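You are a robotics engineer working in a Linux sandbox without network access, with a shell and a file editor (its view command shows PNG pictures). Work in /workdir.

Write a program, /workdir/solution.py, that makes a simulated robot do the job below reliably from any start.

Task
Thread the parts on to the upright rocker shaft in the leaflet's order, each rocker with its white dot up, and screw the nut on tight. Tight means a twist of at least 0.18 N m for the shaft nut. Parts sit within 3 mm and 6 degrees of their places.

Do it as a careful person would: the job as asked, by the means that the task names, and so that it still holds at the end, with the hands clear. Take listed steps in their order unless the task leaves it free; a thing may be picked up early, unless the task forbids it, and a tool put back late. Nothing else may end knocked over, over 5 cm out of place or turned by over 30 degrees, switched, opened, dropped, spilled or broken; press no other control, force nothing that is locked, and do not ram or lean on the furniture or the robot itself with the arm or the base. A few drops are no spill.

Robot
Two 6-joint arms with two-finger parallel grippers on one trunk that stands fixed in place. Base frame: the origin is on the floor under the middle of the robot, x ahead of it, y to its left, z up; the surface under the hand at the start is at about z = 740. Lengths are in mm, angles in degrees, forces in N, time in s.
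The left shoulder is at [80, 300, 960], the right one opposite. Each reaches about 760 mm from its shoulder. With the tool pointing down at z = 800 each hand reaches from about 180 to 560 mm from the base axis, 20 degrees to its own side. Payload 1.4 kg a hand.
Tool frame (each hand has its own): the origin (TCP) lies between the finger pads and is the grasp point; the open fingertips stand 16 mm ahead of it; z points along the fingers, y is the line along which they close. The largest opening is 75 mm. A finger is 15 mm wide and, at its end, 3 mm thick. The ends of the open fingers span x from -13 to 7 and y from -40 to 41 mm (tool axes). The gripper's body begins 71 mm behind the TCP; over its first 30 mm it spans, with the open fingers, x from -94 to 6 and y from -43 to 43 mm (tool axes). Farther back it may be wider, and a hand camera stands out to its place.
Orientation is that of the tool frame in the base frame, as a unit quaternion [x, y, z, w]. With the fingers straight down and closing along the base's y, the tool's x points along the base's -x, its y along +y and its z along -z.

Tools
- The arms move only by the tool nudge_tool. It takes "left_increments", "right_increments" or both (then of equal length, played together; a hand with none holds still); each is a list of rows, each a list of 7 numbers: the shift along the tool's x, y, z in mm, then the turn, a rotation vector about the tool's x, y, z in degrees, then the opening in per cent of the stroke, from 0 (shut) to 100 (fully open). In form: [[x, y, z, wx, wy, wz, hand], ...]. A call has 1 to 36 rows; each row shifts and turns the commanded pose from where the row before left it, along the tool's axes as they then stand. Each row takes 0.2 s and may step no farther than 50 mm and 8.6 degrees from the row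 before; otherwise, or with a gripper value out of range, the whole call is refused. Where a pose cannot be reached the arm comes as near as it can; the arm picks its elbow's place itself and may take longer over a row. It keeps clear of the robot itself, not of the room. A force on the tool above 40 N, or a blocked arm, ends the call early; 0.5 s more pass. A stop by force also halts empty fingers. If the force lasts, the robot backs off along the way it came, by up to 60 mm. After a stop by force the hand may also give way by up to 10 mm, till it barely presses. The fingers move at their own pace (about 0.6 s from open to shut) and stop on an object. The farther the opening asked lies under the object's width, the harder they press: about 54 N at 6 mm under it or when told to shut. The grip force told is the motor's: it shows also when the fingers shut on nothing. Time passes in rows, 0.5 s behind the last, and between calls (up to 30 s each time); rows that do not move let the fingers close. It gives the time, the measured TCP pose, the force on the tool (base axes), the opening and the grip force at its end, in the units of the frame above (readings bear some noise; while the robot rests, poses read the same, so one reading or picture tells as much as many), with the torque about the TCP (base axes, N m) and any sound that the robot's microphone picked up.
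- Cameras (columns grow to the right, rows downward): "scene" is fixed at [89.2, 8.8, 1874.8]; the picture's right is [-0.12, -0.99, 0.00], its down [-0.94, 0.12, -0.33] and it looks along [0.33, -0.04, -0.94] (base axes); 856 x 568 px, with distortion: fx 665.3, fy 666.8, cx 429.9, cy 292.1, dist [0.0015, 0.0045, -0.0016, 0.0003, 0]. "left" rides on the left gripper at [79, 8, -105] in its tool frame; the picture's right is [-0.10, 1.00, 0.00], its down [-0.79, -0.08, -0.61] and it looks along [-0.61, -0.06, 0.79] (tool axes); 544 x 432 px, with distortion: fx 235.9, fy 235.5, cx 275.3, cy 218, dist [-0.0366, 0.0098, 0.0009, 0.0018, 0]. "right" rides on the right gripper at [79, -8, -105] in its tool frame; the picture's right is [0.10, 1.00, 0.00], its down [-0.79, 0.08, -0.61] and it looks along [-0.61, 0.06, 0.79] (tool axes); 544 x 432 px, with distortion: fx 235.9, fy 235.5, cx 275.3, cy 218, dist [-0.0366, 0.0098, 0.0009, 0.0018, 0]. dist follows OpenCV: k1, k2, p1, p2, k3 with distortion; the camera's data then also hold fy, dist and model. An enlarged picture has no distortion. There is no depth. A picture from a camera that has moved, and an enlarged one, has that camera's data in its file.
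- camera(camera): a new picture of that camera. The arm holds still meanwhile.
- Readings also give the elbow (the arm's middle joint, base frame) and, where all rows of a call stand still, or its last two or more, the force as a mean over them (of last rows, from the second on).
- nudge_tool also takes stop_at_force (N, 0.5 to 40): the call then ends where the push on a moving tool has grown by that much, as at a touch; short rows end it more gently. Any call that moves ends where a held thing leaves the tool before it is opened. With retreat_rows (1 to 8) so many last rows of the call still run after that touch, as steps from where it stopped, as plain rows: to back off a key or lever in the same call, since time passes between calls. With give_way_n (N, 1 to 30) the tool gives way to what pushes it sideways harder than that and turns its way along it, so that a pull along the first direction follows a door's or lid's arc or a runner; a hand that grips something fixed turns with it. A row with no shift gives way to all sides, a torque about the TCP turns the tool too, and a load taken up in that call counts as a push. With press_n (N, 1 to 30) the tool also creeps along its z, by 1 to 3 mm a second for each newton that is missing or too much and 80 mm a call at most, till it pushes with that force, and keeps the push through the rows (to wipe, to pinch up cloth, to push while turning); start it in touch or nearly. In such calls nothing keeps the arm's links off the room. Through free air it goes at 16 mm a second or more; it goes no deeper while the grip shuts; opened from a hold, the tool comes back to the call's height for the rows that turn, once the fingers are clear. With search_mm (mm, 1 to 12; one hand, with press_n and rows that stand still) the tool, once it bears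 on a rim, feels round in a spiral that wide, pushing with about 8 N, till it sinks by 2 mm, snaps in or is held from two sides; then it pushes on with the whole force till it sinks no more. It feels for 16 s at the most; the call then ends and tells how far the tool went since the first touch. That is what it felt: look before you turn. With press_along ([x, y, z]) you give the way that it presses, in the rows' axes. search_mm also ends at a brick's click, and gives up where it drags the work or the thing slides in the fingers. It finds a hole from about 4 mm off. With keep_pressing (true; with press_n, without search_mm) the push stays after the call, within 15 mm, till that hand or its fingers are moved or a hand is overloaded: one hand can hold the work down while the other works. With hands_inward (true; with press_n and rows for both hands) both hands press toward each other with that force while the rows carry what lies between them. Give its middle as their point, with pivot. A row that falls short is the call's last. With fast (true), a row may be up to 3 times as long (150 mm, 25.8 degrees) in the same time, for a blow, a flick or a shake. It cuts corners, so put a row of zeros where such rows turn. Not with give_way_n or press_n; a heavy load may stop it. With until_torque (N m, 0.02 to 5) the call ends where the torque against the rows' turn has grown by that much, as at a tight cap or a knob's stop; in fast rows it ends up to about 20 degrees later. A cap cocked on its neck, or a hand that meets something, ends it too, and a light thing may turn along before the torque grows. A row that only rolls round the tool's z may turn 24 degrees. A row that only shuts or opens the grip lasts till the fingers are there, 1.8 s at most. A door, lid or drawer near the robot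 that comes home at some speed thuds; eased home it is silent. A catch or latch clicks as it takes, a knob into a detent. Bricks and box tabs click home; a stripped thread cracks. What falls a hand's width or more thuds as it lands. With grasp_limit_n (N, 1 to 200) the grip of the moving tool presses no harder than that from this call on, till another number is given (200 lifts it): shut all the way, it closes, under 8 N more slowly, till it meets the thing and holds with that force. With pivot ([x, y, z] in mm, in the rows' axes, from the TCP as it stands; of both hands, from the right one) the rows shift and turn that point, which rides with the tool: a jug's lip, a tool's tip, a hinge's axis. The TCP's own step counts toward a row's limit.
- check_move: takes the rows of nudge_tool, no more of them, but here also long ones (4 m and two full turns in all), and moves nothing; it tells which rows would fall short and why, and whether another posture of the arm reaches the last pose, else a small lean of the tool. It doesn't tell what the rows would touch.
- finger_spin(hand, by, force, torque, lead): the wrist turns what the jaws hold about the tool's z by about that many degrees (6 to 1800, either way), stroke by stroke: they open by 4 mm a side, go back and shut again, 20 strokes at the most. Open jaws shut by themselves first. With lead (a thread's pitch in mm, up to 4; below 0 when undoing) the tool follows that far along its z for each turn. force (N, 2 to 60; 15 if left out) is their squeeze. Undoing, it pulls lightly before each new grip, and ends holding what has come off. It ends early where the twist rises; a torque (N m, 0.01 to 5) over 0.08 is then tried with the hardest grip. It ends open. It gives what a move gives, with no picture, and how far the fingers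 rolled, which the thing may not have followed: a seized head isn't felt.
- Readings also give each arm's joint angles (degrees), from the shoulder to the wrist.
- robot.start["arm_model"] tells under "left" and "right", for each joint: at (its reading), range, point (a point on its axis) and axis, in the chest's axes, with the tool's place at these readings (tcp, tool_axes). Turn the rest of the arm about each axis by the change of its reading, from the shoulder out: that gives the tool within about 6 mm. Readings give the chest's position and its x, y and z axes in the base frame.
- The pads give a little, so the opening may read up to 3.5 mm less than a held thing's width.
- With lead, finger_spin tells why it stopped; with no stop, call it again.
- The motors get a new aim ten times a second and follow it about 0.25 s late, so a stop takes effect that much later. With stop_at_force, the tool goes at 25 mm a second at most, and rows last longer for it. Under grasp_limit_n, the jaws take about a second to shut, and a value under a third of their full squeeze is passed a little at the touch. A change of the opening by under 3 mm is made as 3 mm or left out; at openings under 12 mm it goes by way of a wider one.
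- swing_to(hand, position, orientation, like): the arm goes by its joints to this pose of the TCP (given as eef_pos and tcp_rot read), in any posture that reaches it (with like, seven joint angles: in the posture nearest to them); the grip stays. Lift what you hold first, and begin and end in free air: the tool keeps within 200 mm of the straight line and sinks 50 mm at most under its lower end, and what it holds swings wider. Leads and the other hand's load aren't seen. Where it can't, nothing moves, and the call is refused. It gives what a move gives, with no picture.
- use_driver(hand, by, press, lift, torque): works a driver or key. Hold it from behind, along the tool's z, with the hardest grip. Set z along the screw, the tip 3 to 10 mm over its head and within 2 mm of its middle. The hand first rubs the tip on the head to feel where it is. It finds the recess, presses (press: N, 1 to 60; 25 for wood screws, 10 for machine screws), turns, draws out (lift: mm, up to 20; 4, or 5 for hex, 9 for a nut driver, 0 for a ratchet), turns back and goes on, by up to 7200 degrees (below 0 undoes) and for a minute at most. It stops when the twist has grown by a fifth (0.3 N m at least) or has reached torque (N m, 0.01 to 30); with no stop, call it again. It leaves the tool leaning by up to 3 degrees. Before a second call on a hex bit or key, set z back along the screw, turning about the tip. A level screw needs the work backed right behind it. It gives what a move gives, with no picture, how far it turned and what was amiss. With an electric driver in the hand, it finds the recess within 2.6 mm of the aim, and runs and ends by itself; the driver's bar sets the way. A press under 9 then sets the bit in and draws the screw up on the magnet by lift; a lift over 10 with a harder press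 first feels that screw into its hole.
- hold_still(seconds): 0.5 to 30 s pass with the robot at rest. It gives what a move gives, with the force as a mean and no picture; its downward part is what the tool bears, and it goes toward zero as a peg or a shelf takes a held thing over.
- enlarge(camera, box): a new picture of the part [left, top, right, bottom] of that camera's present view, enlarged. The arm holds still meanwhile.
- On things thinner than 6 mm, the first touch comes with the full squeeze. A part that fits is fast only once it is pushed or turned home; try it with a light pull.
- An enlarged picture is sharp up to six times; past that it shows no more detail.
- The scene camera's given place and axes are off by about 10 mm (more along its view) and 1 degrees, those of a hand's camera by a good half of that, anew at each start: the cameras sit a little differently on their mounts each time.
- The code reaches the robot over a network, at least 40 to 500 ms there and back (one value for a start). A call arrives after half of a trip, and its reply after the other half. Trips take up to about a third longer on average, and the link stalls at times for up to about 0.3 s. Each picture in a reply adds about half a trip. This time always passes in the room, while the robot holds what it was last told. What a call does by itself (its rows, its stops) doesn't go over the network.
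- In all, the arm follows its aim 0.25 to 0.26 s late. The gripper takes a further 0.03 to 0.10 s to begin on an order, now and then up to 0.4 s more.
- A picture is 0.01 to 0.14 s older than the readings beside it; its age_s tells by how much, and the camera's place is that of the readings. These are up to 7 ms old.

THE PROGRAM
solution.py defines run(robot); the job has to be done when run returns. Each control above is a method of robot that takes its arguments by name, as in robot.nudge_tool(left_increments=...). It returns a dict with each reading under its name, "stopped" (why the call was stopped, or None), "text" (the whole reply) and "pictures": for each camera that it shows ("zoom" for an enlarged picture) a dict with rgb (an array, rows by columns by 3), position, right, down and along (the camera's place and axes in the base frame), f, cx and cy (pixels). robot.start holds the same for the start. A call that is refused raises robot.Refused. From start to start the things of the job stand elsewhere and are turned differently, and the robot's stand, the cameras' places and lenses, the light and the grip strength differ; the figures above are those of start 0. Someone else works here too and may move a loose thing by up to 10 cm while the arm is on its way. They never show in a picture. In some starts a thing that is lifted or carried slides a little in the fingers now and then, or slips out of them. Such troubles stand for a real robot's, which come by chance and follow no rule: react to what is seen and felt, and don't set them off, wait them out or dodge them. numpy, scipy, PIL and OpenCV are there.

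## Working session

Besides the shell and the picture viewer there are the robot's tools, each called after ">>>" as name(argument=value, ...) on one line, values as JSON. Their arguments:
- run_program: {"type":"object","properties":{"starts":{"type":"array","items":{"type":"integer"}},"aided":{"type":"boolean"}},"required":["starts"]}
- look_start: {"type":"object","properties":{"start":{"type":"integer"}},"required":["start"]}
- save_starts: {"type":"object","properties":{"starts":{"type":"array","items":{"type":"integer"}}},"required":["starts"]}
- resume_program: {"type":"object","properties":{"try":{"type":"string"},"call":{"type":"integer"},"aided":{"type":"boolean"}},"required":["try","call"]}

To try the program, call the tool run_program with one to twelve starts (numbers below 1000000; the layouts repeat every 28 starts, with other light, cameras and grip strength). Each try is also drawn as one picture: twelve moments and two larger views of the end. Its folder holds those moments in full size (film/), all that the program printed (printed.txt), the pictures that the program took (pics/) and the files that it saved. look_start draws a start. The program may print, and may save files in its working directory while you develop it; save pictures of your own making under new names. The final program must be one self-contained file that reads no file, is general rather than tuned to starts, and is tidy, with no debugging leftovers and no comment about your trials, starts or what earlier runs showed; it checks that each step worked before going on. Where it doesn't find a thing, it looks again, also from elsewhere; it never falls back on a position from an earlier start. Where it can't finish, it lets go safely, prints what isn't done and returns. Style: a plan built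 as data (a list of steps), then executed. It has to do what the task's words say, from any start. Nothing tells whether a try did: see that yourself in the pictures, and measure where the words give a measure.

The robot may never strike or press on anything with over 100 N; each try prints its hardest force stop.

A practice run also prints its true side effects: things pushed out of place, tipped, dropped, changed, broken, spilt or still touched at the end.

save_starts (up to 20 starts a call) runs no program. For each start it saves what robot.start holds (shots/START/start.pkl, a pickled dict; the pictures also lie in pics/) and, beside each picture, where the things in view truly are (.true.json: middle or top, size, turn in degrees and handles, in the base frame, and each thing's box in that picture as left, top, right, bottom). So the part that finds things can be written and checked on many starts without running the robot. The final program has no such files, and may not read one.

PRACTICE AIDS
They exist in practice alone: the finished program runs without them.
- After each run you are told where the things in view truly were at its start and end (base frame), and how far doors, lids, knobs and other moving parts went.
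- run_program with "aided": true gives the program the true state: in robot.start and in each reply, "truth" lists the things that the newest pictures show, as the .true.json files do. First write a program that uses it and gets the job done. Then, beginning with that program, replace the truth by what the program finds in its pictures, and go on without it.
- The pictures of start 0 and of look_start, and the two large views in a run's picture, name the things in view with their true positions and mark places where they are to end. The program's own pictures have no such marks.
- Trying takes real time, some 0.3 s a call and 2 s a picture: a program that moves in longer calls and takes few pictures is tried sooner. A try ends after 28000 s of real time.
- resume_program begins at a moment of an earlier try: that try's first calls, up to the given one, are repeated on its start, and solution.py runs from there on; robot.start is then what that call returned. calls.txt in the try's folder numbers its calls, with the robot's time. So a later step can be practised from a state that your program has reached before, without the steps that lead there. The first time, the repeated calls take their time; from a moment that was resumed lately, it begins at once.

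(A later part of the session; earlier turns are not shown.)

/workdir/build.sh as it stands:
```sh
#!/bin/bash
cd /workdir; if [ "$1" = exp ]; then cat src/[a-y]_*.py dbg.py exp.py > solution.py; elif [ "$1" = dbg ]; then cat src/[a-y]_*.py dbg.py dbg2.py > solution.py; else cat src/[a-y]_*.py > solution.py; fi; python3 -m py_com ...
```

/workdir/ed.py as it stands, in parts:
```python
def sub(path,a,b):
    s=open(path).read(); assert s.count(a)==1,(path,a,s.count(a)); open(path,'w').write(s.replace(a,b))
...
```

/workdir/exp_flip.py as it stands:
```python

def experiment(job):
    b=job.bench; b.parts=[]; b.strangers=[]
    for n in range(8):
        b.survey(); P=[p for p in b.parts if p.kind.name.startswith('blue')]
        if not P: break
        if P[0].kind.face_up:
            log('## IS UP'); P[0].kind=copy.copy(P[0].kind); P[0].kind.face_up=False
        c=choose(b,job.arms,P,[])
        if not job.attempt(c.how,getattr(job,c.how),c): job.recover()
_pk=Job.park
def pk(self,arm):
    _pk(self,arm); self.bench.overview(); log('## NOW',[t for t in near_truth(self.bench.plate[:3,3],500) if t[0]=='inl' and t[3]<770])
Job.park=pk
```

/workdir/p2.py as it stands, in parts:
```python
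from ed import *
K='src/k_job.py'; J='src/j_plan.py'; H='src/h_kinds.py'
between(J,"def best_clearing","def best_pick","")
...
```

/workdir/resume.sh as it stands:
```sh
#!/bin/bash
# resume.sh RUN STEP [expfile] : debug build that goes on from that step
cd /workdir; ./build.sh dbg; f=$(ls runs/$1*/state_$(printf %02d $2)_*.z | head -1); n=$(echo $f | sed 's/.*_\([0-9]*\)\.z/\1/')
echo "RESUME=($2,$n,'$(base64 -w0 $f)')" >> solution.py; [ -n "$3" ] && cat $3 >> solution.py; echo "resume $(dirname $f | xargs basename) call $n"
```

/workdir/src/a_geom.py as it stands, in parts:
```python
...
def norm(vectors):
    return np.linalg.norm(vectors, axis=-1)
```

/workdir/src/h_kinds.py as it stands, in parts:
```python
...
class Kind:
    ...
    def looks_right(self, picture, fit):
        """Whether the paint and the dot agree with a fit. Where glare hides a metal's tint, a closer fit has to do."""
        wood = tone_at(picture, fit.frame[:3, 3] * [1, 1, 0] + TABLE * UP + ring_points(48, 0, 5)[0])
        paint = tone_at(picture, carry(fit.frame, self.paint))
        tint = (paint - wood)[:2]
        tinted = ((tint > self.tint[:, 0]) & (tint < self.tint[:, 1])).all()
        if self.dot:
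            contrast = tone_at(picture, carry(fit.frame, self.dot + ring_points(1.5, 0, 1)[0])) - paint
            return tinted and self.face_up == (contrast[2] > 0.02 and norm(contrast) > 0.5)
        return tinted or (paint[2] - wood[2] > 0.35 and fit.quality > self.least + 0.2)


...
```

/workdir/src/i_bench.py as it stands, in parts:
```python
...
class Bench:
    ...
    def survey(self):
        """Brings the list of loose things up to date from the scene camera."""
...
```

```bash
cd /workdir && cat src/i_bench.py src/j_plan.py
```

```text
# ---------------------------------------------------------------- the bench

FIXTURE = placed(plate() + shaft(), np.eye(4))
BASE, END = placed(plate(), np.eye(4)), placed(shaft(SHOULDER - 2), pose(-TIP * UP))
SLAB = box((-50, -40, 0), (50, 40, 19)).corners
ROD = box((-12, -12, 0), (12, 12, TIP)).corners
CUPBOARD = box((-1200, 40, -TABLE), (-390, 900, 1200)).corners     # in the plate's frame
LEAD = 0.36     # degrees: a good half of what the nut, as it gets tight, drags each part round on the one below


def columns(places, radius, height):
    """Balls that fill upright columns on these places."""
    return np.array([[x, y, TABLE + z, radius] for x, y, _ in places
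                     for z in np.arange(radius, height, 1.5 * radius)]).reshape(-1, 4)


def straightened(picture, frame):
    """A pose of the fixture, set right by where its plate and the end of its shaft show, each by itself."""
    for _ in range(3):
        base = refine([picture], BASE, frame, spread(2, 2, 0, 0, 0, 1), placed(shaft(), frame)).frame
        end = locate(picture, END, base @ pose(TIP * UP), spread(2, 2, 0, 0, 0, 0), tries=1, pitch=0.5).frame
        frame = moved(base, spin=np.degrees(np.cross(base[:3, 2], unit(end[:3, 3] - base[:3, 3]))))
    return frame


class Bench:
    """What is known of the plate with its stack, of the loose parts, and of what else is in the way."""

    def __init__(self, robot):
        self.robot, self.correction = robot, np.eye(4)
        self.plate = self.whole = self.top = None
        self.newest = None     # a part that is on the shaft but not yet known to sit in its place
        self.stack, self.parts, self.strangers, self.walls, self.clearings = [], [], [], [], []

    @property
    def seat(self):
        """How high over the bench the next part comes to sit."""
        return SEAT + sum(part.kind.height for part in self.stack)

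    @property
    def lead(self):
        """How far the next part is set out of line with the plate, against the drag of the nut."""
        return LEAD * (len(self.stack) + 1)

    @property
    def seat_yaw(self):
        return yaw_of(self.plate) + self.lead

    @property
    def threaded(self):
        return self.stack + [self.newest] * (self.newest is not None)

    @property
    def finished(self):
        """The parts as they will sit on the shaft."""
        seats = np.cumsum([SEAT] + [kind.height for kind in ORDER])
        return [Part(kind, self.on_shaft(seat)) for kind, seat in zip(ORDER, seats)]

    def loose(self, kind):
        return ([part for part in self.parts if part.kind is kind]
                or [part for part in self.parts if part.kind is FACE_DOWN.get(kind)])

    def on_shaft(self, height):
        return moved(self.plate, height * UP)

    def away(self, frame):
        """How far a thing is from the shaft."""
        return norm(frame[:2, 3] - self.plate[:2, 3])

    def overview(self):
        shot = self.robot.camera(camera="scene")["pictures"]["scene"]
        self.whole = Picture(shot, self.correction @ camera_pose(shot))
        return self.whole

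    def picture(self, points, margin):
        shot = zoom(self.robot, "scene", self.whole, points, margin, 6.0)
        return Picture(shot, self.correction @ camera_pose(shot))

    def find_plate(self, charts):
        """Finds the plate among the lumps on some charts, and from its upright shaft how the scene camera is tilted."""
        for sizes, chart in itertools.product(((24, 55), (7, 24)), charts):
            for place, _ in sorted(chart.lumps(*sizes), key=lambda lump: norm(lump[0][:2])):
                picture = self.picture([place, place + TIP * UP], 70)
                guesses = [level(place, yaw) for yaw in range(0, 180, 10)]
                rough = best_fit(picture, FIXTURE, guesses, 45, spread(25, 25, 12, 1, 1, 20), pitch=2.0).frame
                fit = locate(picture, FIXTURE, level(rough[:3, 3], yaw_of(rough)), spread(3, 3, 12, 1, 1, 2), (), 40)
                if fit.quality > 0.56:
                    seen = straightened(picture, fit.frame)
                    upright = turn_vector(level(UP, yaw_of(seen)) @ inverse(seen))
                    found = on_table(swung(seen, picture.frame[:3, 3], upright), picture)
                    self.correction = found @ inverse(seen) @ self.correction
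                    self.plate = moved(found, spin=UP * 180 * (found[:2, 1] @ found[:2, 3] < 0))
                    return True
        return False

    def chart(self, picture):
        chart = Chart(picture)
        for corners in [carry(self.plate, SLAB), carry(self.plate, ROD)] + [part.corners for part in self.threaded]:
            chart.account_for(corners)
        return chart

    def survey(self):
        """Brings the list of loose things up to date from the scene camera."""
        chart = self.chart(self.overview())
        self.parts = [part for part in self.parts if chart.wood[chart.under(part.balls[:, :3])].mean() < 0.3]
        self.strangers = [place for place in self.strangers if not chart.wood[cell_of(place)]]
        self.note_lumps(chart, self.picture)
        self.walls, self.top = chart.walls(), chart.top
        self.clearings = [place for place in chart.clearings() if 120 < norm(place - self.plate[:3, 3]) < 290]

    def note_lumps(self, chart, closer):
        """Looks closely at each lump that is new."""
        for part in self.parts:
            chart.account_for(part.corners)
        picture = None
        for place, _ in chart.lumps(7, 24):
            known = [*self.strangers, *(ball[:3] for part in self.parts for ball in part.balls)]
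            if norm(place - self.plate[:3, 3]) > 520 or any(norm(place[:2] - other[:2]) < 14 for other in known):
                continue
            if picture is None or not picture.shows(picture.project(place + ring_points(50, 0, 30)[0])).all():
                picture = closer([place], 55)
            part = identify(picture, place, placed(shaft(), self.plate))
            if part is None:
                self.strangers.append(place)
            elif all(norm(part.frame[:3, 3] - other.frame[:3, 3]) > 15 for other in self.parts):
                self.parts.append(part)

    def find_on_shaft(self, kind):
        """The part of this kind that the scene camera shows on the shaft over the stack, or None."""
        self.overview()
        picture = self.picture([self.on_shaft(height)[:3, 3] for height in (self.seat, TIP)], 42)
        yaws = range(0, 360, 10) if kind.sides else [0]
        for heights in ([self.seat], np.arange(self.seat + 8, TIP, 10)):
            guesses = [moved(self.on_shaft(height), spin=yaw * UP) for height in heights for yaw in yaws]
            fit = best_fit(picture, kind.solids, guesses, 3, spread(1, 1, 3, 1, 1, 20), placed(shaft(), self.plate))
            sight, aside = fit.frame[:3, 3] - picture.frame[:3, 3], (self.plate - fit.frame)[:2, 3]
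            frame = moved(fit.frame, sight * (aside @ sight[:2]) / (sight[:2] @ sight[:2]))
            height = frame[2, 3] - TABLE
            if fit.quality > (0.47 if kind.sides else 0.57) and self.away(frame) < 2 and height > self.seat - 5:
                return Part(kind, level(self.on_shaft(height)[:3, 3], yaw_of(frame)))
        return None

    def room(self, things=None, with_shaft=True):
        """What is in the way: the fixed things and these parts, or all the parts as they are."""
        slab = carry(self.plate, list(itertools.product(range(-40, 41, 16), range(-30, 31, 15), [7])))
        balls = [np.c_[slab, np.full(len(slab), 11)], columns(self.strangers, 16, 60), columns(self.walls, 10, 140)]
        balls += [part.balls for part in (self.parts + self.threaded if things is None else things)]
        balls += [columns([self.plate[:3, 3]], 8, TIP)] * with_shaft
        return Room(balls, [Block(carry(self.plate, CUPBOARD), drawn=False)], self.top)

    def room_without(self, part):
        return self.room([other for other in self.parts if other is not part] + self.threaded)

    def room_off_shaft(self):
        return self.room(self.parts, with_shaft=False)


# ---------------------------------------------------------------- choosing holds

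HOVER, BACK_OFF, WIDE, SPARE = 55.0, 55.0, 48.0, 15.0
OVER_TIP = TIP + 25
LEAN_HEIGHT = TIP - 55      # a part can go down so far before the hand has to lean clear of the shaft
LOW_LEAN, FIRST_TURN = 60, 50
FLIP_LEANS = -30, 48        # of the hand, before and after it has tipped a rocker on end
Hold = namedtuple("Hold", "arm slant lean askew")
Course = namedtuple("Course", "merit first last lean drop")
Choice = namedtuple("Choice", "merit how part hold goal")


def ease(arm, poses, room, opening):
    """For each row of poses the reach and the room that there is to spare; under zero it cannot be done."""
    spare = np.minimum(arm.freedom(poses.reshape(-1, 4, 4)).reshape(len(poses), -1).min(1), SPARE)
    able = spare > 0
    if able.any():
        gaps = room.clearance(arm.side, poses[able].reshape(-1, 4, 4), opening).reshape(able.sum(), -1).min(1)
        spare[able] = np.minimum(spare[able], 1.5 * gaps - 1.5)
    return spare


def backed_off(poses):
    return poses @ pose((0, 0, -BACK_OFF))


def holds_of(sides, arms, leans=range(5, 51, 5)):
    slants = [(side + off, abs(off)) for side in sides for off in range(-24, 25, 8)]
    return [Hold(arm, slant, lean, askew) for arm in arms for lean in leans
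            for slant, askew in slants or [(slant, 0) for slant in range(0, 360, 15)]]


def hand_on(frame, height, slant, lean):
    """The pose of a hand with its fingertips at this height on a part's axis."""
    return grip_pose(frame[:3, 3] + height * UP, yaw_of(frame) + slant, lean)


def rolling_way(frame):
    """Poses of a hand that draws a rocker, which lay in this pose and is now on end, back over its tail."""
    hubs = [(48, 0, 38), (32, 0, 31), (14, 0, 24), (0, 0, 18), (-10, 0, 12)]
    return grip_pose(carry(frame, hubs), yaw_of(frame), FLIP_LEANS[1])


def bench_ease(holds, frame, height, opening, room):
    """How well each hold can come down on a part that lies on the bench in this pose."""
    merits = np.zeros(len(holds))
    for arm in {hold.arm for hold in holds}:
        chosen = [number for number, hold in enumerate(holds) if hold.arm is arm]
        slants, leans, askew = np.array([holds[number][1:] for number in chosen], float).T
        poses = np.repeat(hand_on(frame, height, slants, leans)[:, None], 3, 1)
        poses[..., 2, 3] += [0, 20, HOVER]
        spare = ease(arm, poses, room, opening)
        if leans.min() < 0:
            spare[leans < 0] = np.minimum(spare[leans < 0], ease(arm, rolling_way(frame)[None], room, opening))
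        sideways = wrap(yaw_of(frame) + slants - to_polar(arm.side, frame)[1])
        awkward = ((leans - 30) / 40) ** 2 + (askew / 40) ** 2 + (sideways / 250) ** 2
        merits[chosen] = np.minimum(spare, spare / (1 + awkward))
    return merits


def suits_shaft(kind, hold):
    """Whether what juts out of the part stays clear of the fingers when they lean low."""
    return hold.askew <= (8 if kind is PEDESTAL else 16)


def best_course(bench, room, kind, hold):
    """The best headings and lean with which a hold takes a part over the tip and down to its seat."""
    arm, seat = hold.arm, bench.seat
    if not suits_shaft(kind, hold):
        return Course(-1, 0, 0, 0, 0)
    bearing = to_polar(arm.side, bench.plate)[1]
    if kind.sides:
        last = bearing + wrap(bench.seat_yaw + hold.slant - bearing)
        headings = [(first, last) for first in np.linspace(last, bearing, 4)]
    else:
        headings = [(first, first - FIRST_TURN * (kind is NUT)) for first in bearing + np.arange(-45, 46, 15)]
    leans = [hold.lean] * (seat >= LEAN_HEIGHT) + [LOW_LEAN] * (kind not in (COLLAR, NUT))
    ways = [(*pair, lean, drop) for pair in headings for lean in leans for drop in ([0] if bench.stack else [0, 7, 14])]
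    middle = max(LEAN_HEIGHT, seat + 3)
    stops = np.array([[(OVER_TIP, first, hold.lean), (middle, first, hold.lean), (middle, first, lean),
                       (middle, last, lean), (seat + drop, last, lean)] for first, last, lean, drop in ways])
    poses = grip_pose(bench.plate[:3, 3] + (stops[..., :1] + kind.grip_height) * UP, stops[..., 1], stops[..., 2])
    merits = ease(arm, np.concatenate([poses, backed_off(poses[:, -1:])], 1), room, kind.width + 14)
    merits /= [1 + abs(first - last) / 400 + drop / 10 + (lean != leans[0]) for first, last, lean, drop in ways]
    return Course(merits.max(), *ways[merits.argmax()])


def best_regrip(bench, arms, part):
    """The hold on a part on the shaft, and the turn with it, that bring the part nearest to its place."""
    kind, room = part.kind, bench.room_off_shaft()
    wanted = wrap(bench.seat_yaw - yaw_of(part.frame)) if kind.sides else 0
    turns = [wanted] + [share * way for share in (0.75, 0.5, 0.3) for way in (wanted, wanted - 360 * np.sign(wanted))
                        if abs(wanted) > 20]
    heights = np.array([part.frame[2, 3]] * 2 + [TABLE + bench.seat]) + kind.grip_height
    places = np.c_[np.tile(bench.plate[:2, 3], (3, 1)), heights]
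    options = [(0.0, None, None)]
    for hold, angle in itertools.product(holds_of(kind.sides, arms, [LOW_LEAN]), turns):
        if suits_shaft(kind, hold):
            poses = grip_pose(places, yaw_of(part.frame) + hold.slant + angle * np.array([0, 0.5, 1]), hold.lean)
            spare = ease(hold.arm, np.vstack([poses, backed_off(poses[::2])])[None], room, kind.width + 18)[0]
            options.append((min(spare, 8) / (20 + abs(wrap(wanted - angle)) + hold.askew), hold, angle))
    _, hold, angle = max(options, key=lambda option: option[0])
    if hold is None:
        raise Trouble(f"no hand can take the {kind.name} where it sits on the shaft")
    return hold, angle


def best_strokes(bench, arms):
    """The arm, the lean, the first heading and the clockwise span with which the nut can be turned farthest."""
    room, options = bench.room_off_shaft(), []
    for arm, lean in itertools.product(arms, range(25, 51, 5)):
        headings = to_polar(arm.side, bench.plate)[1] - np.linspace(-60, 60, 17)
        poses = grip_pose(bench.on_shaft(THREAD_START + NUT.grip_height)[:3, 3], headings, lean)
        spare = ease(arm, np.stack([poses, backed_off(poses)], 1), room, WIDE)
        if (spare > 4).any():
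            run = largest(spare > 4)
            merit = run.sum() + spare[run].min() / 5 - lean / 20
            options.append((merit, arm, lean, headings[run][0], np.ptp(headings[run])))
    best = max(options, key=lambda option: option[0], default=None)
    if best is None or best[-1] < 20:
        raise Trouble("no hand can turn the nut")
    return best[1:]


def best_pick(parts, picks, goals):
    """The merit, the part and the number of the hold that suits both the picking and what follows."""
    merits = np.minimum(picks, goals)
    merits *= 1 + 0.01 * (picks + goals) * (merits > 0)
    which, number = np.unravel_index(merits.argmax(), merits.shape)
    return merits.max(), parts[which], number


def relays(bench, parts, holds, picks, goals):
    """Choices that lay a part down in a clearing, once or twice, to take it from there with a better hold."""
    kind, room = parts[0].kind, bench.room(bench.parts + bench.finished)
    places = [level(place, yaw) for place in bench.clearings[:14] for yaw in range(0, 360, 30 if kind.sides else 90)]
    eases = np.array([bench_ease(holds, place, kind.grip_height, WIDE, room) for place in places])
    for _ in range(2 if places else 0):
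        onward = np.minimum(eases, goals).max(1, keepdims=True)
        worth = np.minimum(eases, onward) * (1 + 0.005 * np.maximum(eases + onward, 0))
        goals = worth.max(0)
        merit, part, number = best_pick(parts, picks, goals)
        yield Choice(0.25 * merit, "lay", part, holds[number], places[worth[:, number].argmax()])
        goals = 0.25 * goals


def slides(bench, part, holds):
    """Choices that slide a part, with the fingertips in its bore, to where it is easier to take."""
    kind, room = part.kind, bench.room_without(part)
    hooks = holds_of((), {hold.arm for hold in holds}, (30, 40, 50))
    at_start = bench_ease(hooks, part.frame, kind.height + 1, 0, room)
    for shift in np.vstack([ring_points(length, 0, length / 2)[0] for length in (45, 90)]):
        frames = [moved(part.frame, share * shift) for share in np.linspace(0, 1, 12)]
        gaps = [room.gap(kind.balls_at(frame)) for frame in frames]
        if min(gaps) > min(gaps[0], 4) - 0.3 and room.inland(frames[-1]) > 40 and bench.away(frames[-1]) > 90:
            merits = np.min([at_start] + [bench_ease(hooks, f, kind.height + 1, 0, room) for f in frames[5::6]], 0)
            after = bench_ease(holds, frames[-1], kind.grip_height, WIDE, room).max()
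            merit = min(merits.max(), max(after, 0.1)) * (1 + 0.01 * after) / (25 + 0.05 * norm(shift))
            yield Choice(merit, "slide", part, hooks[merits.argmax()], frames[-1])


def best_courses(bench, kind, holds):
    room = bench.room_off_shaft()
    keys = [hold if kind.sides else hold._replace(slant=0) for hold in holds]
    courses = {key: best_course(bench, room, kind, key) for key in set(keys)}
    return [courses[key] for key in keys]


def pick_eases(bench, parts, holds):
    return np.array([bench_ease(holds, part.frame, part.kind.grip_height, WIDE, bench.room_without(part))
                     for part in parts])


def is_like(hold, other):
    return hold.arm is other.arm and abs(hold.lean - other.lean) <= 5 and abs(wrap(hold.slant - other.slant)) <= 15


def choose(bench, arms, parts, tried):
    """What to do next with one of these parts: take it to the shaft or flip it, or first lay or slide it elsewhere."""
    kind = parts[0].kind
    holds = holds_of(kind.sides, arms)
    if kind.face_up:
        how, courses = "take", best_courses(bench, kind, holds)
    else:
        holds += [Hold(arm, 0, FLIP_LEANS[0], 0) for arm in arms]
        how, courses = "flip", [Course(SPARE * (hold.lean < 0), 0, 0, 0, 0) for hold in holds]
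    goals = np.array([course.merit for course in courses])
    picks = pick_eases(bench, parts, holds) * [0.5 ** sum(is_like(hold, other) for other in tried) for hold in holds]
    merit, part, number = best_pick(parts, picks, goals)
    choices = [Choice(merit, how, part, holds[number], courses[number])]
    if merit < 4:
        choices += relays(bench, parts, holds, picks, goals)
    if max(choice.merit for choice in choices) < 0.5:
        choices += [choice for part in parts for choice in slides(bench, part, holds)]
    best = max(choices, key=lambda choice: choice.merit)
    if best.merit <= 0:
        raise Trouble(f"no hand can take a {kind.name} from where it lies")
    return best


def eviction(bench, arms):
    """A choice that gets a part into the open which the stack would later make hard to take, or None."""
    for part in sorted(bench.parts, key=lambda part: bench.away(part.frame)):
        holds = holds_of(part.kind.sides, arms)
        far, later = (bench_ease(holds, part.frame, part.kind.grip_height, WIDE, room).max()
                      for room in (bench.room([], with_shaft=False), bench.room(bench.finished)))
        if later < min(6, 0.7 * far) or bench.away(part.frame) < 70:
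            picks = pick_eases(bench, [part], holds)
            goals = np.array([course.merit for course in best_courses(bench, part.kind, holds)])
            choices = [*relays(bench, [part], holds, picks, goals), *slides(bench, part, holds)]
            best = max(choices, key=lambda choice: choice.merit, default=None)
            if best and best.merit > 0:
                return best
    return None
```

```bash
cd /workdir && cat src/f_arm.py dbg.py dbg2.py
```

```text
# ---------------------------------------------------------------- arms

class Trouble(Exception):
    """A step did not go as it should."""


class Wire:
    """An open line of edges."""

    frame = np.eye(4)

    def __init__(self, corners):
        self.corners = corners

    def edges(self, eye, pitch):
        return [line_points(a, b, pitch) for a, b in zip(self.corners, self.corners[1:])]

    def holds(self, points):
        return np.zeros(points.shape[:-1], bool)


def error_rates(side, poses):
    """How the hand's true pose depends on errors of the joints, the arm's stand and the tool, and on sag."""
    _, points, axes = posture(side, poses)
    tcp, tool = poses[..., None, :3, 3], np.swapaxes(poses[..., :3, :3], -1, -2)
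    stand = np.eye(3) + 0 * tool

    def turns(about, through):
        return np.concatenate([np.radians(np.cross(about, tcp - through)), about], -1)

    def shifts(along):
        return np.concatenate([along, 0 * along], -1)

    levers = ((points[..., 4:5, :] - points[..., 1:4, :]) * np.cross(axes[..., 1:4, :], UP)).sum(-1) / 300
    sag = turns(axes, points)[..., 1:4, :] * (levers - [0.9, 0.6, 0.1])[..., None]
    return np.swapaxes(np.concatenate([turns(axes, points), sag, shifts(tool), turns(tool, tcp), shifts(stand),
                                       turns(stand[..., :2, :], points[..., :1, :])], -2), -1, -2)


ERROR_DOUBT = spread(1.5, 1.5, 1.5, 2.5, 2, 2, 0.6, 0.6, 1.5, 3, 2, 3, 0.6, 0.6, 0.6, 16, 14, 5, 0.8, 0.8)
LOCAL_DOUBT = spread(1.0, 1.0, 0.8, 0.2, 0.2, 0.2)


def friction(side, reading):
    """Degrees by which each joint trails its aim; at the shoulder that grows with the reach."""
    reach = norm((carry(reading, WRIST) - foot_of(side))[:2])
    return np.array([0.22, 0.0018 * reach, 0.38, 0.33, 0.35, 0.25])


class Arm:
    """One arm with its camera. It learns from its pictures how far its readings are off, and moves in true poses."""

    def __init__(self, robot, name):
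        self.robot, self.name, self.side = robot, name, SIDES[name]
        self.error, self.doubt = np.zeros(len(ERROR_DOUBT)), ERROR_DOUBT.copy()
        self.rng = np.random.default_rng(0)
        self.adrift = True        # the robot's own aim is not known exactly
        self.ways = np.zeros(6)   # the way each joint went last
        self.take(robot.start)
        self.aim, self.grip = self.reading.copy(), 100.0
        self.load = None          # the part in the hand, with its pose in the tool's frame
        self.lens = robot.start["pictures"][name]
        self.told_mount = inverse(self.reading) @ camera_pose(self.lens)
        self.mount, self.mount_quality = self.told_mount, 0.2

    def take(self, reply):
        self.reading = pose(reply[self.name + "_eef_pos"],
                            Rotation.from_quat(reply[self.name + "_tcp_rot"]).as_matrix())
        self.opening, self.torque = reply[self.name + "_opening"], reply[self.name + "_torque"]
        self.hitch = reply["stopped"] or next((why for key, why in reply.items() if "out of reach" in key), None)
        self.adrift |= bool(self.hitch)

    def offset(self, poses, readings, sign):
        twist = sign * error_rates(self.side, readings) @ self.error
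        result = poses.copy()
        result[..., :3, 3] += twist[..., :3]
        result[..., :3, :3] = Rotation.from_rotvec(twist[..., 3:], degrees=True).as_matrix() @ poses[..., :3, :3]
        return result

    @property
    def pose(self):
        return self.offset(self.reading, self.reading, 1)

    @property
    def load_pose(self):
        return self.pose @ self.load.frame

    def readings_for(self, poses):
        return self.offset(poses, self.offset(poses, poses, -1), -1)

    def freedom(self, poses):
        """For each pose the degrees left to the end of a joint, or the millimetres left to the robot's own body."""
        readings = self.readings_for(poses)
        spare = body_gap(self.side, readings)
        readings[:, 2, 3] += 5
        return np.minimum(freedom(posture(self.side, readings)[0]), spare)

    # -- moving

    def send(self, rows, **options):
        for first in range(0, len(rows), 36):
            self.take(self.robot.nudge_tool(**{self.name + "_increments": rows[first:first + 36]}, **options))
            if self.hitch:
                break
        if self.adrift:
            self.aim = self.reading.copy()
        return not self.hitch

    def rows_to(self, aim, step):
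        change = difference(aim, self.aim)
        count = int(max(norm(change[:3]) / step, norm(change[3:]) / min(step / 2, 8.5))) + 1
        rows = []
        for _ in range(count):
            back = self.aim[:3, :3].T
            rows.append([*(back @ change[:3] / count).tolist(), *(back @ change[3:] / count).tolist(), self.grip])
            self.aim = moved(self.aim, change[:3] / count, change[3:] / count)
        return rows

    def rest(self, count=1):
        return [[0.0] * 6 + [self.grip]] * count

    def leading(self, reading):
        """The aim that brings the hand to a reading against the friction of the joints."""
        signs = np.array([-self.side, 1, 1, 1, self.side, -self.side])
        lead = error_rates(self.side, reading)[:, :6] @ (signs * self.ways * friction(self.side, reading))
        return moved(reading, lead[:3], lead[3:])

    def follow(self, poses, step=40.0, free=True, **options):
        """Goes through true poses; False after a stop. A free move also shows where the robot's own aim lies."""
        readings = self.readings_for(np.array(poses))
        rows = []
        for reading, way in zip(readings, np.diff(posture(self.side, np.array([self.reading, *readings]))[0], axis=0)):
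            self.ways = np.clip(self.ways + way / 0.12, -1, 1)
            rows += self.rows_to(self.leading(reading), step)
        if not self.send(rows + self.rest(), **options):
            return False
        if free:
            lag = difference(self.leading(self.reading), self.aim) * (1.0 if self.adrift else 0.3)
            self.aim, self.adrift = moved(self.aim, lag[:3], lag[3:]), False
        return True

    def move(self, poses, step=40.0, free=True):
        if not self.follow(poses, step, free):
            raise Trouble(f"the {self.name} hand was stopped: {self.hitch}")
        if free and norm(self.miss(poses[-1])[:3]) > 25:
            raise Trouble(f"the {self.name} hand is off its way")

    def glide(self, stops):
        """Goes through polar stops that are known to be in free air."""
        self.move(from_polar(self.side, sweep(np.array([to_polar(self.side, self.pose), *stops]), 28.0))[1:])

    def wring(self, poses, limit):
        """Turns the load clockwise through these poses, or up to a twist; gives the twist at the end."""
        if self.follow(poses, 17.0, free=False, until_torque=limit):
            return self.torque[2]
        if "torque" not in self.hitch:
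            raise Trouble(f"the {self.name} hand was stopped: {self.hitch}")
        return limit

    def miss(self, target):
        return difference(target, self.pose)

    def settle(self, target, within=(1.5, 1.5, 1.5)):
        """Tries until the hand is about so near the target along x, y and z."""
        for _ in range(5):
            if norm(self.miss(target)[:3] / within) < 1:
                return
            self.move([target], 10.0)
        if norm(self.miss(target)[:3] / within) > 4:
            raise Trouble(f"the {self.name} hand does not get to its place")

    def open_to(self, width, **options):
        self.grip = float(np.clip(width / 0.75, 0, 100))
        self.send(self.rest(), **options)

    def route(self, target, room, gap):
        """Poses along a way to the target that leaves about this gap, or None. A load stays over the bench."""
        load = [Block(self.load.corners, drawn=False)] if self.load else []
        ends = np.array([to_polar(self.side, self.pose), to_polar(self.side, target)])
        opening = max(self.opening, 0.75 * self.grip)
        end_poses = from_polar(self.side, ends)
        end_gaps, end_freedom = room.clearance(self.side, end_poses, opening, load), self.freedom(end_poses)
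        least_inland = min(room.inland(end_poses).min() - 15, 60) if load else 0

        def free(stops):
            poses = from_polar(self.side, stops)
            growth = 0.008 * gap * norm(poses[:, None, :3, 3] - end_poses[:, :3, 3])
            able = self.freedom(poses) >= np.minimum((end_freedom - 3 + growth / 3).min(1), gap / 3)
            able &= room.inland(poses) >= least_inland
            if able.any():
                needed = np.minimum((end_gaps - 2 + growth[able]).min(1), gap)
                able[able] = room.clearance(self.side, poses[able], opening, load) >= needed
            return able

        way = find_way(ends, free, self.rng)
        return None if way is None else from_polar(self.side, sweep(shortened(way, free, self.rng), 6.0 + gap))

    def travel(self, target, room):
        for gap in (22, 14, 8, 4):
            way = self.route(target, room, gap)
            if way is not None:
                return self.move(way[1:])
        raise Trouble(f"there is no free way for the {self.name} hand")

    # -- looking

    def picture(self, points, margin=12.0):
        """An enlarged picture of the surroundings of some points."""
        whole = Picture(dict(self.lens, dist=None), self.pose @ self.mount)
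        shot = zoom(self.robot, self.name, whole, points, margin, 4.0)
        self.reading = camera_pose(shot) @ inverse(self.told_mount)
        return Picture(shot, self.pose @ self.mount)

    def hand_solids(self):
        return placed(fingers(round(self.opening)) + [PALM], self.pose)

    def without_hand(self, picture):
        for hull, frame in self.hand_solids():
            picture.hide(carry(frame, hull.corners))
        return picture

    def overview(self):
        shot = self.robot.camera(camera=self.name)["pictures"][self.name]
        return self.without_hand(Picture(shot, self.pose @ self.mount))

    def view(self, corners, doubt):
        """A picture, with the hand left out, of where a thing with these corners may be."""
        doubt = doubt + self.doubt_at(np.mean(corners, 0))
        return self.without_hand(self.picture(corners, 8 + 2 * np.sqrt(np.trace(doubt[:3, :3]))))

    def find(self, picture, solids, expected, doubt, least, screens=(), tries=24):
        """Fits a thing near where it is expected, and learns from that; gives its pose, or None."""
        doubt = doubt + self.doubt_at(expected[:3, 3])
        fit = locate(picture, solids, expected, doubt, screens, tries)
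        if fit.quality < least:
            return None
        if surprise(fit.frame, expected, doubt) > 40:
            return fit.frame
        seen = self.learn(fit, expected, doubt)
        picture.frame = self.pose @ self.mount
        return seen

    def calibrate_camera(self):
        """Finds from the outline of the open fingers where the camera sits on the hand."""
        shot = self.robot.enlarge(camera=self.name, box=[160, 150, 390, 330])["pictures"]["zoom"]
        picture = Picture(shot, self.told_mount)
        edges = placed([Wire((FINGER_EDGE + [0, self.opening / 2, 0]) * [1, sign, 1]) for sign in (1, -1)], np.eye(4))
        (_, start), = search(picture, edges, [pose(self.told_mount[:3, 2] * d) for d in range(-30, 31, 2)], 20)
        fit = refine([picture], edges, start, spread(9, 6, 9, 0.4, 0.4, 0.4), prior=np.eye(4))
        if fit.quality > self.mount_quality:
            self.mount, self.mount_quality = inverse(fit.frame) @ self.told_mount, fit.quality

    def rates_at(self, place):
        """How a thing at this place seems to move as the errors change."""
        rates = -error_rates(self.side, self.reading)
        rates[:3] += np.radians(np.cross(rates[3:].T, place - self.pose[:3, 3])).T
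        return rates

    def doubt_at(self, place):
        rates = self.rates_at(place)
        return rates @ self.doubt @ rates.T + LOCAL_DOUBT

    def learn(self, fit, expected, doubt):
        """Corrects the errors from where a thing was seen; gives its pose as it seems after that."""
        in_hand = inverse(self.pose) @ fit.frame
        gain = self.doubt @ self.rates_at(expected[:3, 3]).T @ np.linalg.inv(doubt)
        self.error = self.error + gain @ difference(fit.frame, expected)
        self.doubt = self.doubt - gain @ (doubt - fit.doubt) @ gain.T
        return self.pose @ in_hand


def zoom(robot, camera, whole, points, margin, most):
    pixels = whole.project(points)
    half = (np.ptp(pixels, axis=0) / 2 + margin * whole.scale(np.mean(points, 0))) / whole.size
    half = np.clip(half.max(), 0.5 / most, 0.5) * whole.size
    middle = np.clip((pixels.min(0) + pixels.max(0)) / 2, half, whole.size - half)
    corners = np.r_[middle - half, middle + half].round().astype(int).tolist()
    return robot.enlarge(camera=camera, box=corners)["pictures"]["zoom"]


# ---- debugging aids (development only)
import pickle, time
np.set_printoptions(precision=2,suppress=True,linewidth=220)
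def draw(pic,solids,T,screens=(),im=None,col=(0,255,0),pitch=1.2):
    P,_=outline(solids,carry(inverse(T),pic.frame[:3,3]),pitch,[(s,inverse(T)@f) for s,f in screens]); uv=pic.project(carry(T,P))
    if im is None: im=(255*(pic.rgb[:,:,::-1]/255.)**.65).astype(np.uint8).copy()
    for u,v in uv[pic.shows(uv)]: cv2.circle(im,(int(round(u)),int(round(v))),0,col,-1)
    return im
_n=[0]
def save(im,name):
    _n[0]+=1; cv2.imwrite(f'd{_n[0]:03d}_{name}.png',im)
class Spy:
    def __init__(s,r): s.r=r; s.start=r.start; s.Refused=r.Refused; s.n=0; s.f=open('log.txt','w'); s.rec=[]; s.keys=set(r.start)
    def __getattr__(s,k):
        def call(**kw):
            o=getattr(s.r,k)(**kw); s.n+=1
            if k=='nudge_tool':
                h='left' if 'left_increments' in kw else 'right'
                s.f.write(f"{s.n} t{o['time']} {h} rows{len(kw[h+'_increments'])} g{kw[h+'_increments'][-1][6]:.0f} { {a:b for a,b in kw.items() if 'incr' not in a} } pos{o[h+'_eef_pos']} o{o[h+'_opening']} gf{o[h+'_gripper_force']} F{o[h+'_contact_force']} T{o[h+'_torque']} heard={o.get('heard')} stop={o['stopped']}\n")
                s.rec.append((s.n,h,kw,{a:b for a,b in o.items() if a not in('pictures','truth')}))
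                extra={a:b for a,b in o.items() if a not in s.keys and a not in('heard','stopped','text') and 'mean force' not in a and 'allow a turn' not in a and a!='stops so far' and 'stopped in' not in a}
                if extra: s.f.write(f"# extra {extra}\n")
            else: s.f.write(f"{s.n} {k} {kw}\n")
            if o.get('truth'): s.truth=o['truth']
            s.f.flush(); return o
        return call


# ---- tracing (development only)
import traceback, base64, builtins
_spy=[None]
def log(*a):
    _spy[0].f.write(' '.join(str(x) for x in a)+'\n'); _spy[0].f.flush()
def print(*a):
    builtins.print(f'[{_spy[0].n}]',*a); log('## PRINT',*a)
def near_truth(place,r=60,low=700):
    T=getattr(_spy[0],'truth',None) or []
    return [(t['name'][:3],*t['centre'],t['yaw'],t.get('tilt')) for t in sorted(T,key=lambda t:t['centre'][2]) if norm(np.array(t['centre'][:2])-place[:2])<r and t['centre'][2]>low and 'yaw' in t]
_locate=locate
def locate(picture,solids,prior,doubt,screens=(),tries=24,pitch=1.0):
    t=time.process_time(); fit=_locate(picture,solids,prior,doubt,screens,tries,pitch)
    who=traceback.extract_stack(limit=4); who=[w.name for w in who if w.name not in('locate','find','wrapped')][-1]
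    extra=''
    if who=='see_load':
        tr=[t for t in near_truth(fit.frame[:3,3],30) if abs(t[3]-fit.frame[2,3]-8)<9]; extra=f'yaw {yaw_of(fit.frame):.1f} z {fit.frame[2,3]:.1f} tilt {tilt_of(fit.frame):.1f} true {[(t[3:]) for t in tr]}'
    log(f'# fit d{_n[0]+1:03d} {who} q{fit.quality:.2f} d',difference(fit.frame,prior).round(1),extra)
    im=draw(picture,solids,fit.frame,screens); _n[0]+=1; cv2.imwrite(f'd{_n[0]:03d}_{who}.jpg',im); return fit
_choose=choose
def choose(bench,arms,parts,*a):
    t=time.process_time(); c=_choose(bench,arms,parts,*a)
    log('## choice',c.how,c.part.kind.name,c.part.frame[:2,3].round(),round(yaw_of(c.part.frame)),c.hold.arm.name,c.hold[1:],f'm{c.merit:.1f}',tuple(np.round(c.goal,1).tolist()) if c.how in('take','flip') else (c.goal[:2,3].round(),round(yaw_of(c.goal))),f'cpu{time.process_time()-t:.1f}'); return c
_ev=eviction
def eviction(bench,arms):
    c=_ev(bench,arms)
    if c: log('## evict',c.how,c.part.kind.name,c.part.frame[:2,3].round(),round(yaw_of(c.part.frame)),c.hold.arm.name,c.hold[1:],f'm{c.merit:.1f}',c.goal[:2,3].round(),round(yaw_of(c.goal)))
    return c
_identify=identify
def identify(picture,place,screens=()):
    p=_identify(picture,place,screens); log('## lump',place[:2],p and (p.kind.name+('' if p.kind.face_up else ' DOWN'),p.frame[:2,3].round(),round(yaw_of(p.frame)),round(tilt_of(p.frame)))); return p
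_bf=best_fit
def best_fit(picture,solids,guesses,reach,doubt,screens=(),pitch=1.2):
    fit=_bf(picture,solids,guesses,reach,doubt,screens,pitch); who=traceback.extract_stack(limit=2)[0].name
    if who not in('identify','find_plate'):
        _n[0]+=1; log(f'# best d{_n[0]:03d} {who} q{fit.quality:.2f}',fit.frame[:3,3].round(1),f'yaw {yaw_of(fit.frame):.1f} tilt {tilt_of(fit.frame):.1f}'); cv2.imwrite(f'd{_n[0]:03d}_{who}.jpg',draw(picture,solids,fit.frame,screens))
    return fit
_fos=Bench.find_on_shaft
def fos(self,kind,*a):
    p=_fos(self,kind,*a); log('## stack',kind.name,p and difference(p.frame,self.on_shaft(self.seat)).round(1)[[2,5]],'truth',[(t[0],*t[3:]) for t in near_truth(self.plate[:3,3],45,760)]); return p
Bench.find_on_shaft=fos
_follow=Arm.follow
def follow(self,poses,step=40.0,free=True,**o):
    r=_follow(self,poses,step,free,**o); who=[w.name for w in traceback.extract_stack(limit=5) if w.name not in('follow','move','travel','settle')][-1]
    log('   >',who,'miss',self.miss(poses[-1]).round(1),'free %.0f'%self.freedom(np.array(poses)).min()); return r
Arm.follow=follow
_cc=Arm.calibrate_camera
def cc(self):
    _cc(self); log('## mount',round(self.mount_quality,2),difference(self.mount,self.told_mount))
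Arm.calibrate_camera=cc
def _plain(x):
    if isinstance(x,Part): return ('Part',x.kind.name,x.frame)
    if isinstance(x,list): return [_plain(y) for y in x]
    return x
def _rich(x):
    if isinstance(x,tuple) and x and isinstance(x[0],str) and x[0]=='Part': return Part([k for k in KINDS if k.name==x[1]][0],x[2])
    if isinstance(x,list): return [_rich(y) for y in x]
    return x
def dump_state(job,name):
    objs=[job,job.bench,*job.arms]
    S=[{k:_plain(v) for k,v in vars(o).items() if k not in('robot','bench','arms','whole','reply','lens','rng')} for o in objs]
    S[2]['lens'],S[3]['lens']=[dict(a.lens,rgb=a.lens['rgb']*0) for a in job.arms]
    import zlib; open(name,'wb').write(zlib.compress(pickle.dumps(S)))
_co=carry_out
def carry_out(job,step):
    i=[s is step for s in PLAN].index(True); log(f'## STEP {i} {step.name} at call {_spy[0].n}'); dump_state(job,f'state_{i:02d}_{_spy[0].n}.z')
    return _co(job,step)
RESUME=None
_run=run
def run(robot):
    if RESUME:
        import zlib; i,n,blob=RESUME; S=pickle.loads(zlib.decompress(base64.b64decode(blob)))
        robot.start.setdefault('pictures',{}); robot.start['pictures'].update(left=S[2]['lens'],right=S[3]['lens'])
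        if 'left_eef_pos' not in robot.start: robot.start.update({k:v for k,v in robot.hold_still(seconds=0.5).items() if k!='pictures'}); n+=1
    _spy[0]=Spy(robot); t=time.process_time()
    try:
        if RESUME:
            _spy[0].n=n; job=Job(_spy[0])
            for o,s in zip([job,job.bench,*job.arms],S): vars(o).update({k:_rich(v) for k,v in s.items()})
            job.bench.overview()
            if 'experiment' in globals(): experiment(job)
            else:
                for step in PLAN[i:]:
                    if not carry_out(job,step): print('Not done',step.name); break
        else: _run(_spy[0])
    except Exception: traceback.print_exc(limit=-4)
    pickle.dump(({a:b for a,b in robot.start.items() if a!='pictures'},_spy[0].rec),open('rec.pkl','wb'))
    print('cpu',round(time.process_time()-t))
_wring=Arm.wring
def wring(self,poses,limit):
    T=near_truth(poses[0][:3,3],45,930); r=_wring(self,poses,limit)
    if r>=SNUG:
        log('## WRING',len(poses),limit,r,'gf',_spy[0].rec[-1][3][self.name+'_gripper_force'],'before',[(t[0],t[4]) for t in T])
    return r
Arm.wring=wring
_lg=Job.let_go
def let_go(self,arm,opening):
    nut=arm.load is not None and arm.load.kind is NUT and self.twist>=SNUG
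    _lg(self,arm,opening)
    if nut:
        arm.picture(self.bench.newest.corners,60); log('## AFTER',[(t[0],t[4]) for t in near_truth(self.bench.plate[:3,3],45,930)])
Job.let_go=let_go
```

```bash
cd /workdir && python3 - <<'E'
from ed import sub
sub('src/h_kinds.py',"return tinted and self.face_up == (contrast[2] > 0.02 and norm(contrast) > 0.5)","return tinted and self.face_up == (contrast[2] > 0.2 and norm(contrast) > 1.4)")
sub('exp_flip.py',"b=job.bench; b.parts=[]; b.strangers=[]","b=job.bench; b.parts=[]; b.strangers=[]; b.survey(); b.strangers=[]")
E
./resume.sh 037_start205 20 exp_flip.py; cat runs/042*/log.txt | grep -E "lump|choice|NOW|IS UP|PRINT" | head -30; cat t76.py | head -40
```

```text
resume 037_start205 call 412
## lump [422. 122.] ('pedestal', array([405., 123.]), 173, 0)
## lump [ 614. -334.] ('red exhaust rocker', array([ 610., -332.]), -175, 0)
## lump [ 484. -130.] ('nut', array([ 483., -130.]), -4, 0)
## lump [324.  24.] ('collar', array([324.,  22.]), -4, 0)
## lump [ 526. -536.] None
## lump [ 516. -458.] None
## lump [ 330. -462.] None
## lump [ 576. -386.] None
## PRINT cpu 17
from dev import *
R=pickle.load(open('dots.pkl','rb'))
for down in (False,True):
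  for col in ('blue','red'):
    S=[r for r in R if r[3]==down and r[2]==col]
    if not S: continue
    pc=lambda v:np.percentile(v,[0,2,10,50,90,100])
    print(col,'down' if down else 'up',len(S)); print(' dq',pc([r[4][0]-r[4][1] for r in S]),'\n |c|',pc([norm(r[5]) for r in S]),'b',pc([r[5][2] for r in S]),'\n |near|',pc([norm(r[6]) for r in S]),'b',pc([r[6][2] for r in S]),'\n spot',pc([r[7] for r in S]))
U=sorted([r for r in R if not r[3]],key=lambda r:r[7]); D=[r for r in R if r[3]]
sheet([r[8] for r in U[:16]+D[-8:]],W=1600)
for r in U[:8]+D[-2:]: print(r[:3],np.round(r[4],2),r[5],r[6],round(r[7],2))
```

>>> resume_program(try="037_start205", call=412, aided=true)

```text
start 205: the program ran to its end; ended at 1296 s after 155 calls; force stops 0; side effects: none; picture: runs/043_start205/film.png
truly, at the start (base frame, mm): inlet rocker middle [436.0, -27.0, 747.0], turned -11.0 degrees; shaft pedestal middle [424.0, 88.0, 749.0], turned 128.0 degrees; exhaust rocker middle [302.0, -415.0, 747.0], turned -175.0 degrees; spacer spring middle [413.0, -231.0, 750.0], turned -126.0 degrees; inlet rocker middle [328.0, 109.0, 747.0], turned -30.0 degrees; shaft pedestal middle [530.0, -5.0, 749.0], turned -129.0 degrees; exhaust rocker middle [625.0, -350.0, 747.0], turned -175.0 degrees; spacer spring middle [275.0, -120.0, 750.0], turned 34.0 degrees; inlet rocker middle [433.0, -298.0, 747.0], turned 54.0 degrees; shaft pedestal middle [531.0, 105.0, 749.0], turned -73.0 degrees; exhaust rocker middle [260.0, -257.0, 747.0], turned -58.0 degrees; end collar middle [336.0, 9.0, 744.0], turned 131.0 degrees; shaft nut middle [498.0, -144.0, 747.0], turned 81.0 degrees; new nozzle middle [435.0, -480.0, 767.0], turned 90.0 degrees; new spacer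 middle [345.0, -480.0, 746.0], turned 90.0 degrees; rusty spacer middle [535.0, -480.0, 746.0], turned 90.0 degrees
truly, at the end (base frame, mm): inlet rocker middle [314.0, -297.0, 747.0], turned 150.0 degrees; shaft pedestal middle [419.0, 121.0, 749.0], turned 173.0 degrees; exhaust rocker middle [406.0, -114.0, 875.0], turned -86.0 degrees; spacer spring middle [405.0, -110.0, 826.0], turned -153.0 degrees; inlet rocker middle [406.0, -113.0, 843.0], turned -88.0 degrees; shaft pedestal middle [396.0, -110.0, 859.0], turned -90.0 degrees; exhaust rocker middle [625.0, -350.0, 747.0], turned -175.0 degrees; spacer spring middle [405.0, -110.0, 892.0], turned -54.0 degrees; inlet rocker middle [406.0, -112.0, 777.0], turned -89.0 degrees; shaft pedestal middle [396.0, -110.0, 793.0], turned -90.0 degrees; exhaust rocker middle [406.0, -114.0, 809.0], turned -89.0 degrees; end collar middle [336.0, 9.0, 744.0], turned 131.0 degrees; shaft nut middle [498.0, -144.0, 747.0], turned 81.0 degrees; new spacer middle [345.0, -480.0, 746.0], turned 90.0 degrees; right spares cupboard door middle [479.0, 538.0, 920.0], turned to 0.0 degrees (shut 0.0, open 105.0); new nozzle middle [435.0, -480.0, 767.0], turned 90.0 degrees
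truly, parts that move: right spares cupboard door turns from 0 (shut) to 105 (open) degrees: 0 at the start, 0 to 0 on the way, 0 at the end
[567] cpu 82
```

```bash
cd /workdir && grep -E "lump|choice|NOW|IS UP|PRINT" runs/043*/log.txt | cut -c1-220
```

```text
## lump [422. 122.] ('pedestal', array([405., 123.]), 173, 0)
## lump [ 614. -334.] ('red exhaust rocker', array([ 610., -332.]), -175, 0)
## lump [ 484. -130.] ('nut', array([ 483., -130.]), -4, 0)
## lump [324.  24.] ('collar', array([324.,  22.]), -4, 0)
## lump [ 526. -536.] None
## lump [ 516. -458.] None
## lump [ 330. -462.] None
## lump [ 576. -386.] None
## lump [ 516. -458.] None
## lump [ 528. -542.] None
## lump [ 330. -462.] None
## lump [406.  94.] ('pedestal', array([405., 123.]), 173, 0)
## lump [446. 122.] ('blue inlet rocker DOWN', array([426., 109.]), -143, 0)
## choice slide blue inlet rocker [426. 109.] -143 right (210, 30, 0) m0.4 (array([465.,  86.]), -143) cpu5.5
## NOW [('inl', 468.0, 75.0, 747.0, -135.0, 180)]
## lump [458.  88.] ('blue inlet rocker DOWN', array([457.,  88.]), -136, 0)
## lump [ 578. -386.] None
## choice lay blue inlet rocker [457.  88.] -136 left (180, 30, 0) m1.5 (array([ 274., -158.]), 90) cpu4.1
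## NOW [('inl', 288.0, -170.0, 747.0, 90.0, 180)]
## lump [ 276. -158.] ('blue inlet rocker DOWN', array([ 275., -157.]), 90, 0)
## choice flip blue inlet rocker [ 275. -157.] 90 right (0, -30, 0) m5.4 (15.0, 0.0, 0.0, 0.0, 0.0) cpu0.0
## NOW [('inl', 296.0, -188.0, 747.0, -88.0, 0)]
## lump [ 282. -172.] ('blue inlet rocker', array([ 282., -170.]), -88, 0)
## IS UP
## choice slide blue inlet rocker [ 282. -170.] -88 left (15, 30, 0) m0.6 (array([ 243., -193.]), -88) cpu5.2
## NOW [('inl', 265.0, -206.0, 747.0, -86.0, 0)]
## lump [ 252. -190.] ('blue inlet rocker', array([ 251., -188.]), -87, 0)
## IS UP
## choice lay blue inlet rocker [ 251. -188.] -87 left (0, 40, 0) m0.7 (array([ 334., -224.]), -30) cpu5.8
## NOW [('inl', 349.0, -239.0, 747.0, -30.0, 0)]
## lump [ 336. -226.] ('blue inlet rocker', array([ 333., -222.]), -30, 0)
## IS UP
## choice flip blue inlet rocker [ 333. -222.] -30 right (0, -30, 0) m2.7 (15.0, 0.0, 0.0, 0.0, 0.0) cpu4.8
## NOW [('inl', 317.0, -216.0, 747.0, 150.0, 180)]
## lump [ 306. -204.] ('blue inlet rocker DOWN', array([ 305., -202.]), 150, 0)
## choice lay blue inlet rocker [ 305. -202.] 150 right (156, 10, 24) m0.8 (array([ 330., -302.]), -60) cpu4.5
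## NOW [('inl', 347.0, -320.0, 747.0, -60.0, 180)]
## lump [ 332. -302.] ('blue inlet rocker DOWN', array([ 332., -300.]), -60, 0)
## choice flip blue inlet rocker [ 332. -300.] -60 right (0, -30, 0) m4.8 (15.0, 0.0, 0.0, 0.0, 0.0) cpu0.0
## NOW [('inl', 314.0, -297.0, 747.0, 150.0, 0)]
## PRINT cpu 82
```

```bash
cd /workdir && cp -r src src_v6 && ./resume.sh 037_start205 20
```

```text
resume 037_start205 call 412
```

>>> resume_program(try="037_start205", call=412, aided=true)

```text
start 205: the program ran to its end; ended at 985 s after 32 calls; force stops 0; side effects: none; picture: runs/044_start205/film.png
truly, at the start (base frame, mm): inlet rocker middle [436.0, -27.0, 747.0], turned -11.0 degrees; shaft pedestal middle [424.0, 88.0, 749.0], turned 128.0 degrees; exhaust rocker middle [302.0, -415.0, 747.0], turned -175.0 degrees; spacer spring middle [413.0, -231.0, 750.0], turned -126.0 degrees; inlet rocker middle [328.0, 109.0, 747.0], turned -30.0 degrees; shaft pedestal middle [530.0, -5.0, 749.0], turned -129.0 degrees; exhaust rocker middle [625.0, -350.0, 747.0], turned -175.0 degrees; spacer spring middle [275.0, -120.0, 750.0], turned 34.0 degrees; inlet rocker middle [433.0, -298.0, 747.0], turned 54.0 degrees; shaft pedestal middle [531.0, 105.0, 749.0], turned -73.0 degrees; exhaust rocker middle [260.0, -257.0, 747.0], turned -58.0 degrees; end collar middle [336.0, 9.0, 744.0], turned 131.0 degrees; shaft nut middle [498.0, -144.0, 747.0], turned 81.0 degrees; new nozzle middle [435.0, -480.0, 767.0], turned 90.0 degrees; new spacer middle [345.0, -480.0, 746.0], turned 90.0 degrees; rusty spacer middle [535.0, -480.0, 746.0], turned 90.0 degrees
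truly, at the end (base frame, mm): inlet rocker middle [437.0, 96.0, 747.0], turned -143.0 degrees; shaft pedestal middle [419.0, 121.0, 749.0], turned 173.0 degrees; exhaust rocker middle [406.0, -114.0, 875.0], turned -86.0 degrees; spacer spring middle [405.0, -110.0, 826.0], turned -153.0 degrees; inlet rocker middle [406.0, -113.0, 843.0], turned -88.0 degrees; shaft pedestal middle [396.0, -110.0, 859.0], turned -90.0 degrees; exhaust rocker middle [625.0, -350.0, 747.0], turned -175.0 degrees; spacer spring middle [405.0, -110.0, 892.0], turned -54.0 degrees; inlet rocker middle [406.0, -112.0, 777.0], turned -89.0 degrees; shaft pedestal middle [396.0, -110.0, 793.0], turned -90.0 degrees; exhaust rocker middle [406.0, -114.0, 809.0], turned -89.0 degrees; end collar middle [336.0, 9.0, 744.0], turned 131.0 degrees; shaft nut middle [498.0, -144.0, 747.0], turned 81.0 degrees; new spacer middle [345.0, -480.0, 746.0], turned 90.0 degrees; right spares cupboard door middle [479.0, 538.0, 920.0], turned to 0.0 degrees (shut 0.0, open 105.0); new nozzle middle [435.0, -480.0, 767.0], turned 90.0 degrees
truly, parts that move: right spares cupboard door turns from 0 (shut) to 105 (open) degrees: 0 at the start, 0 to 0 on the way, 0 at the end
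[420] thread on a blue inlet rocker: no hand can take a blue inlet rocker from where it lies
[423] thread on a blue inlet rocker: no hand can take a blue inlet rocker from where it lies
[427] thread on a blue inlet rocker: no hand can take a blue inlet rocker from where it lies
[430] thread on a blue inlet rocker: no hand can take a blue inlet rocker from where it lies
[433] thread on a blue inlet rocker: no hand can take a blue inlet rocker from where it lies
[436] thread on a blue inlet rocker: no hand can take a blue inlet rocker from where it lies
[439] thread on a blue inlet rocker: no hand can take a blue inlet rocker from where it lies
[442] thread on a blue inlet rocker: no hand can take a blue inlet rocker from where it lies
[444] Not done thread on a blue inlet rocker
[444] cpu 66
```

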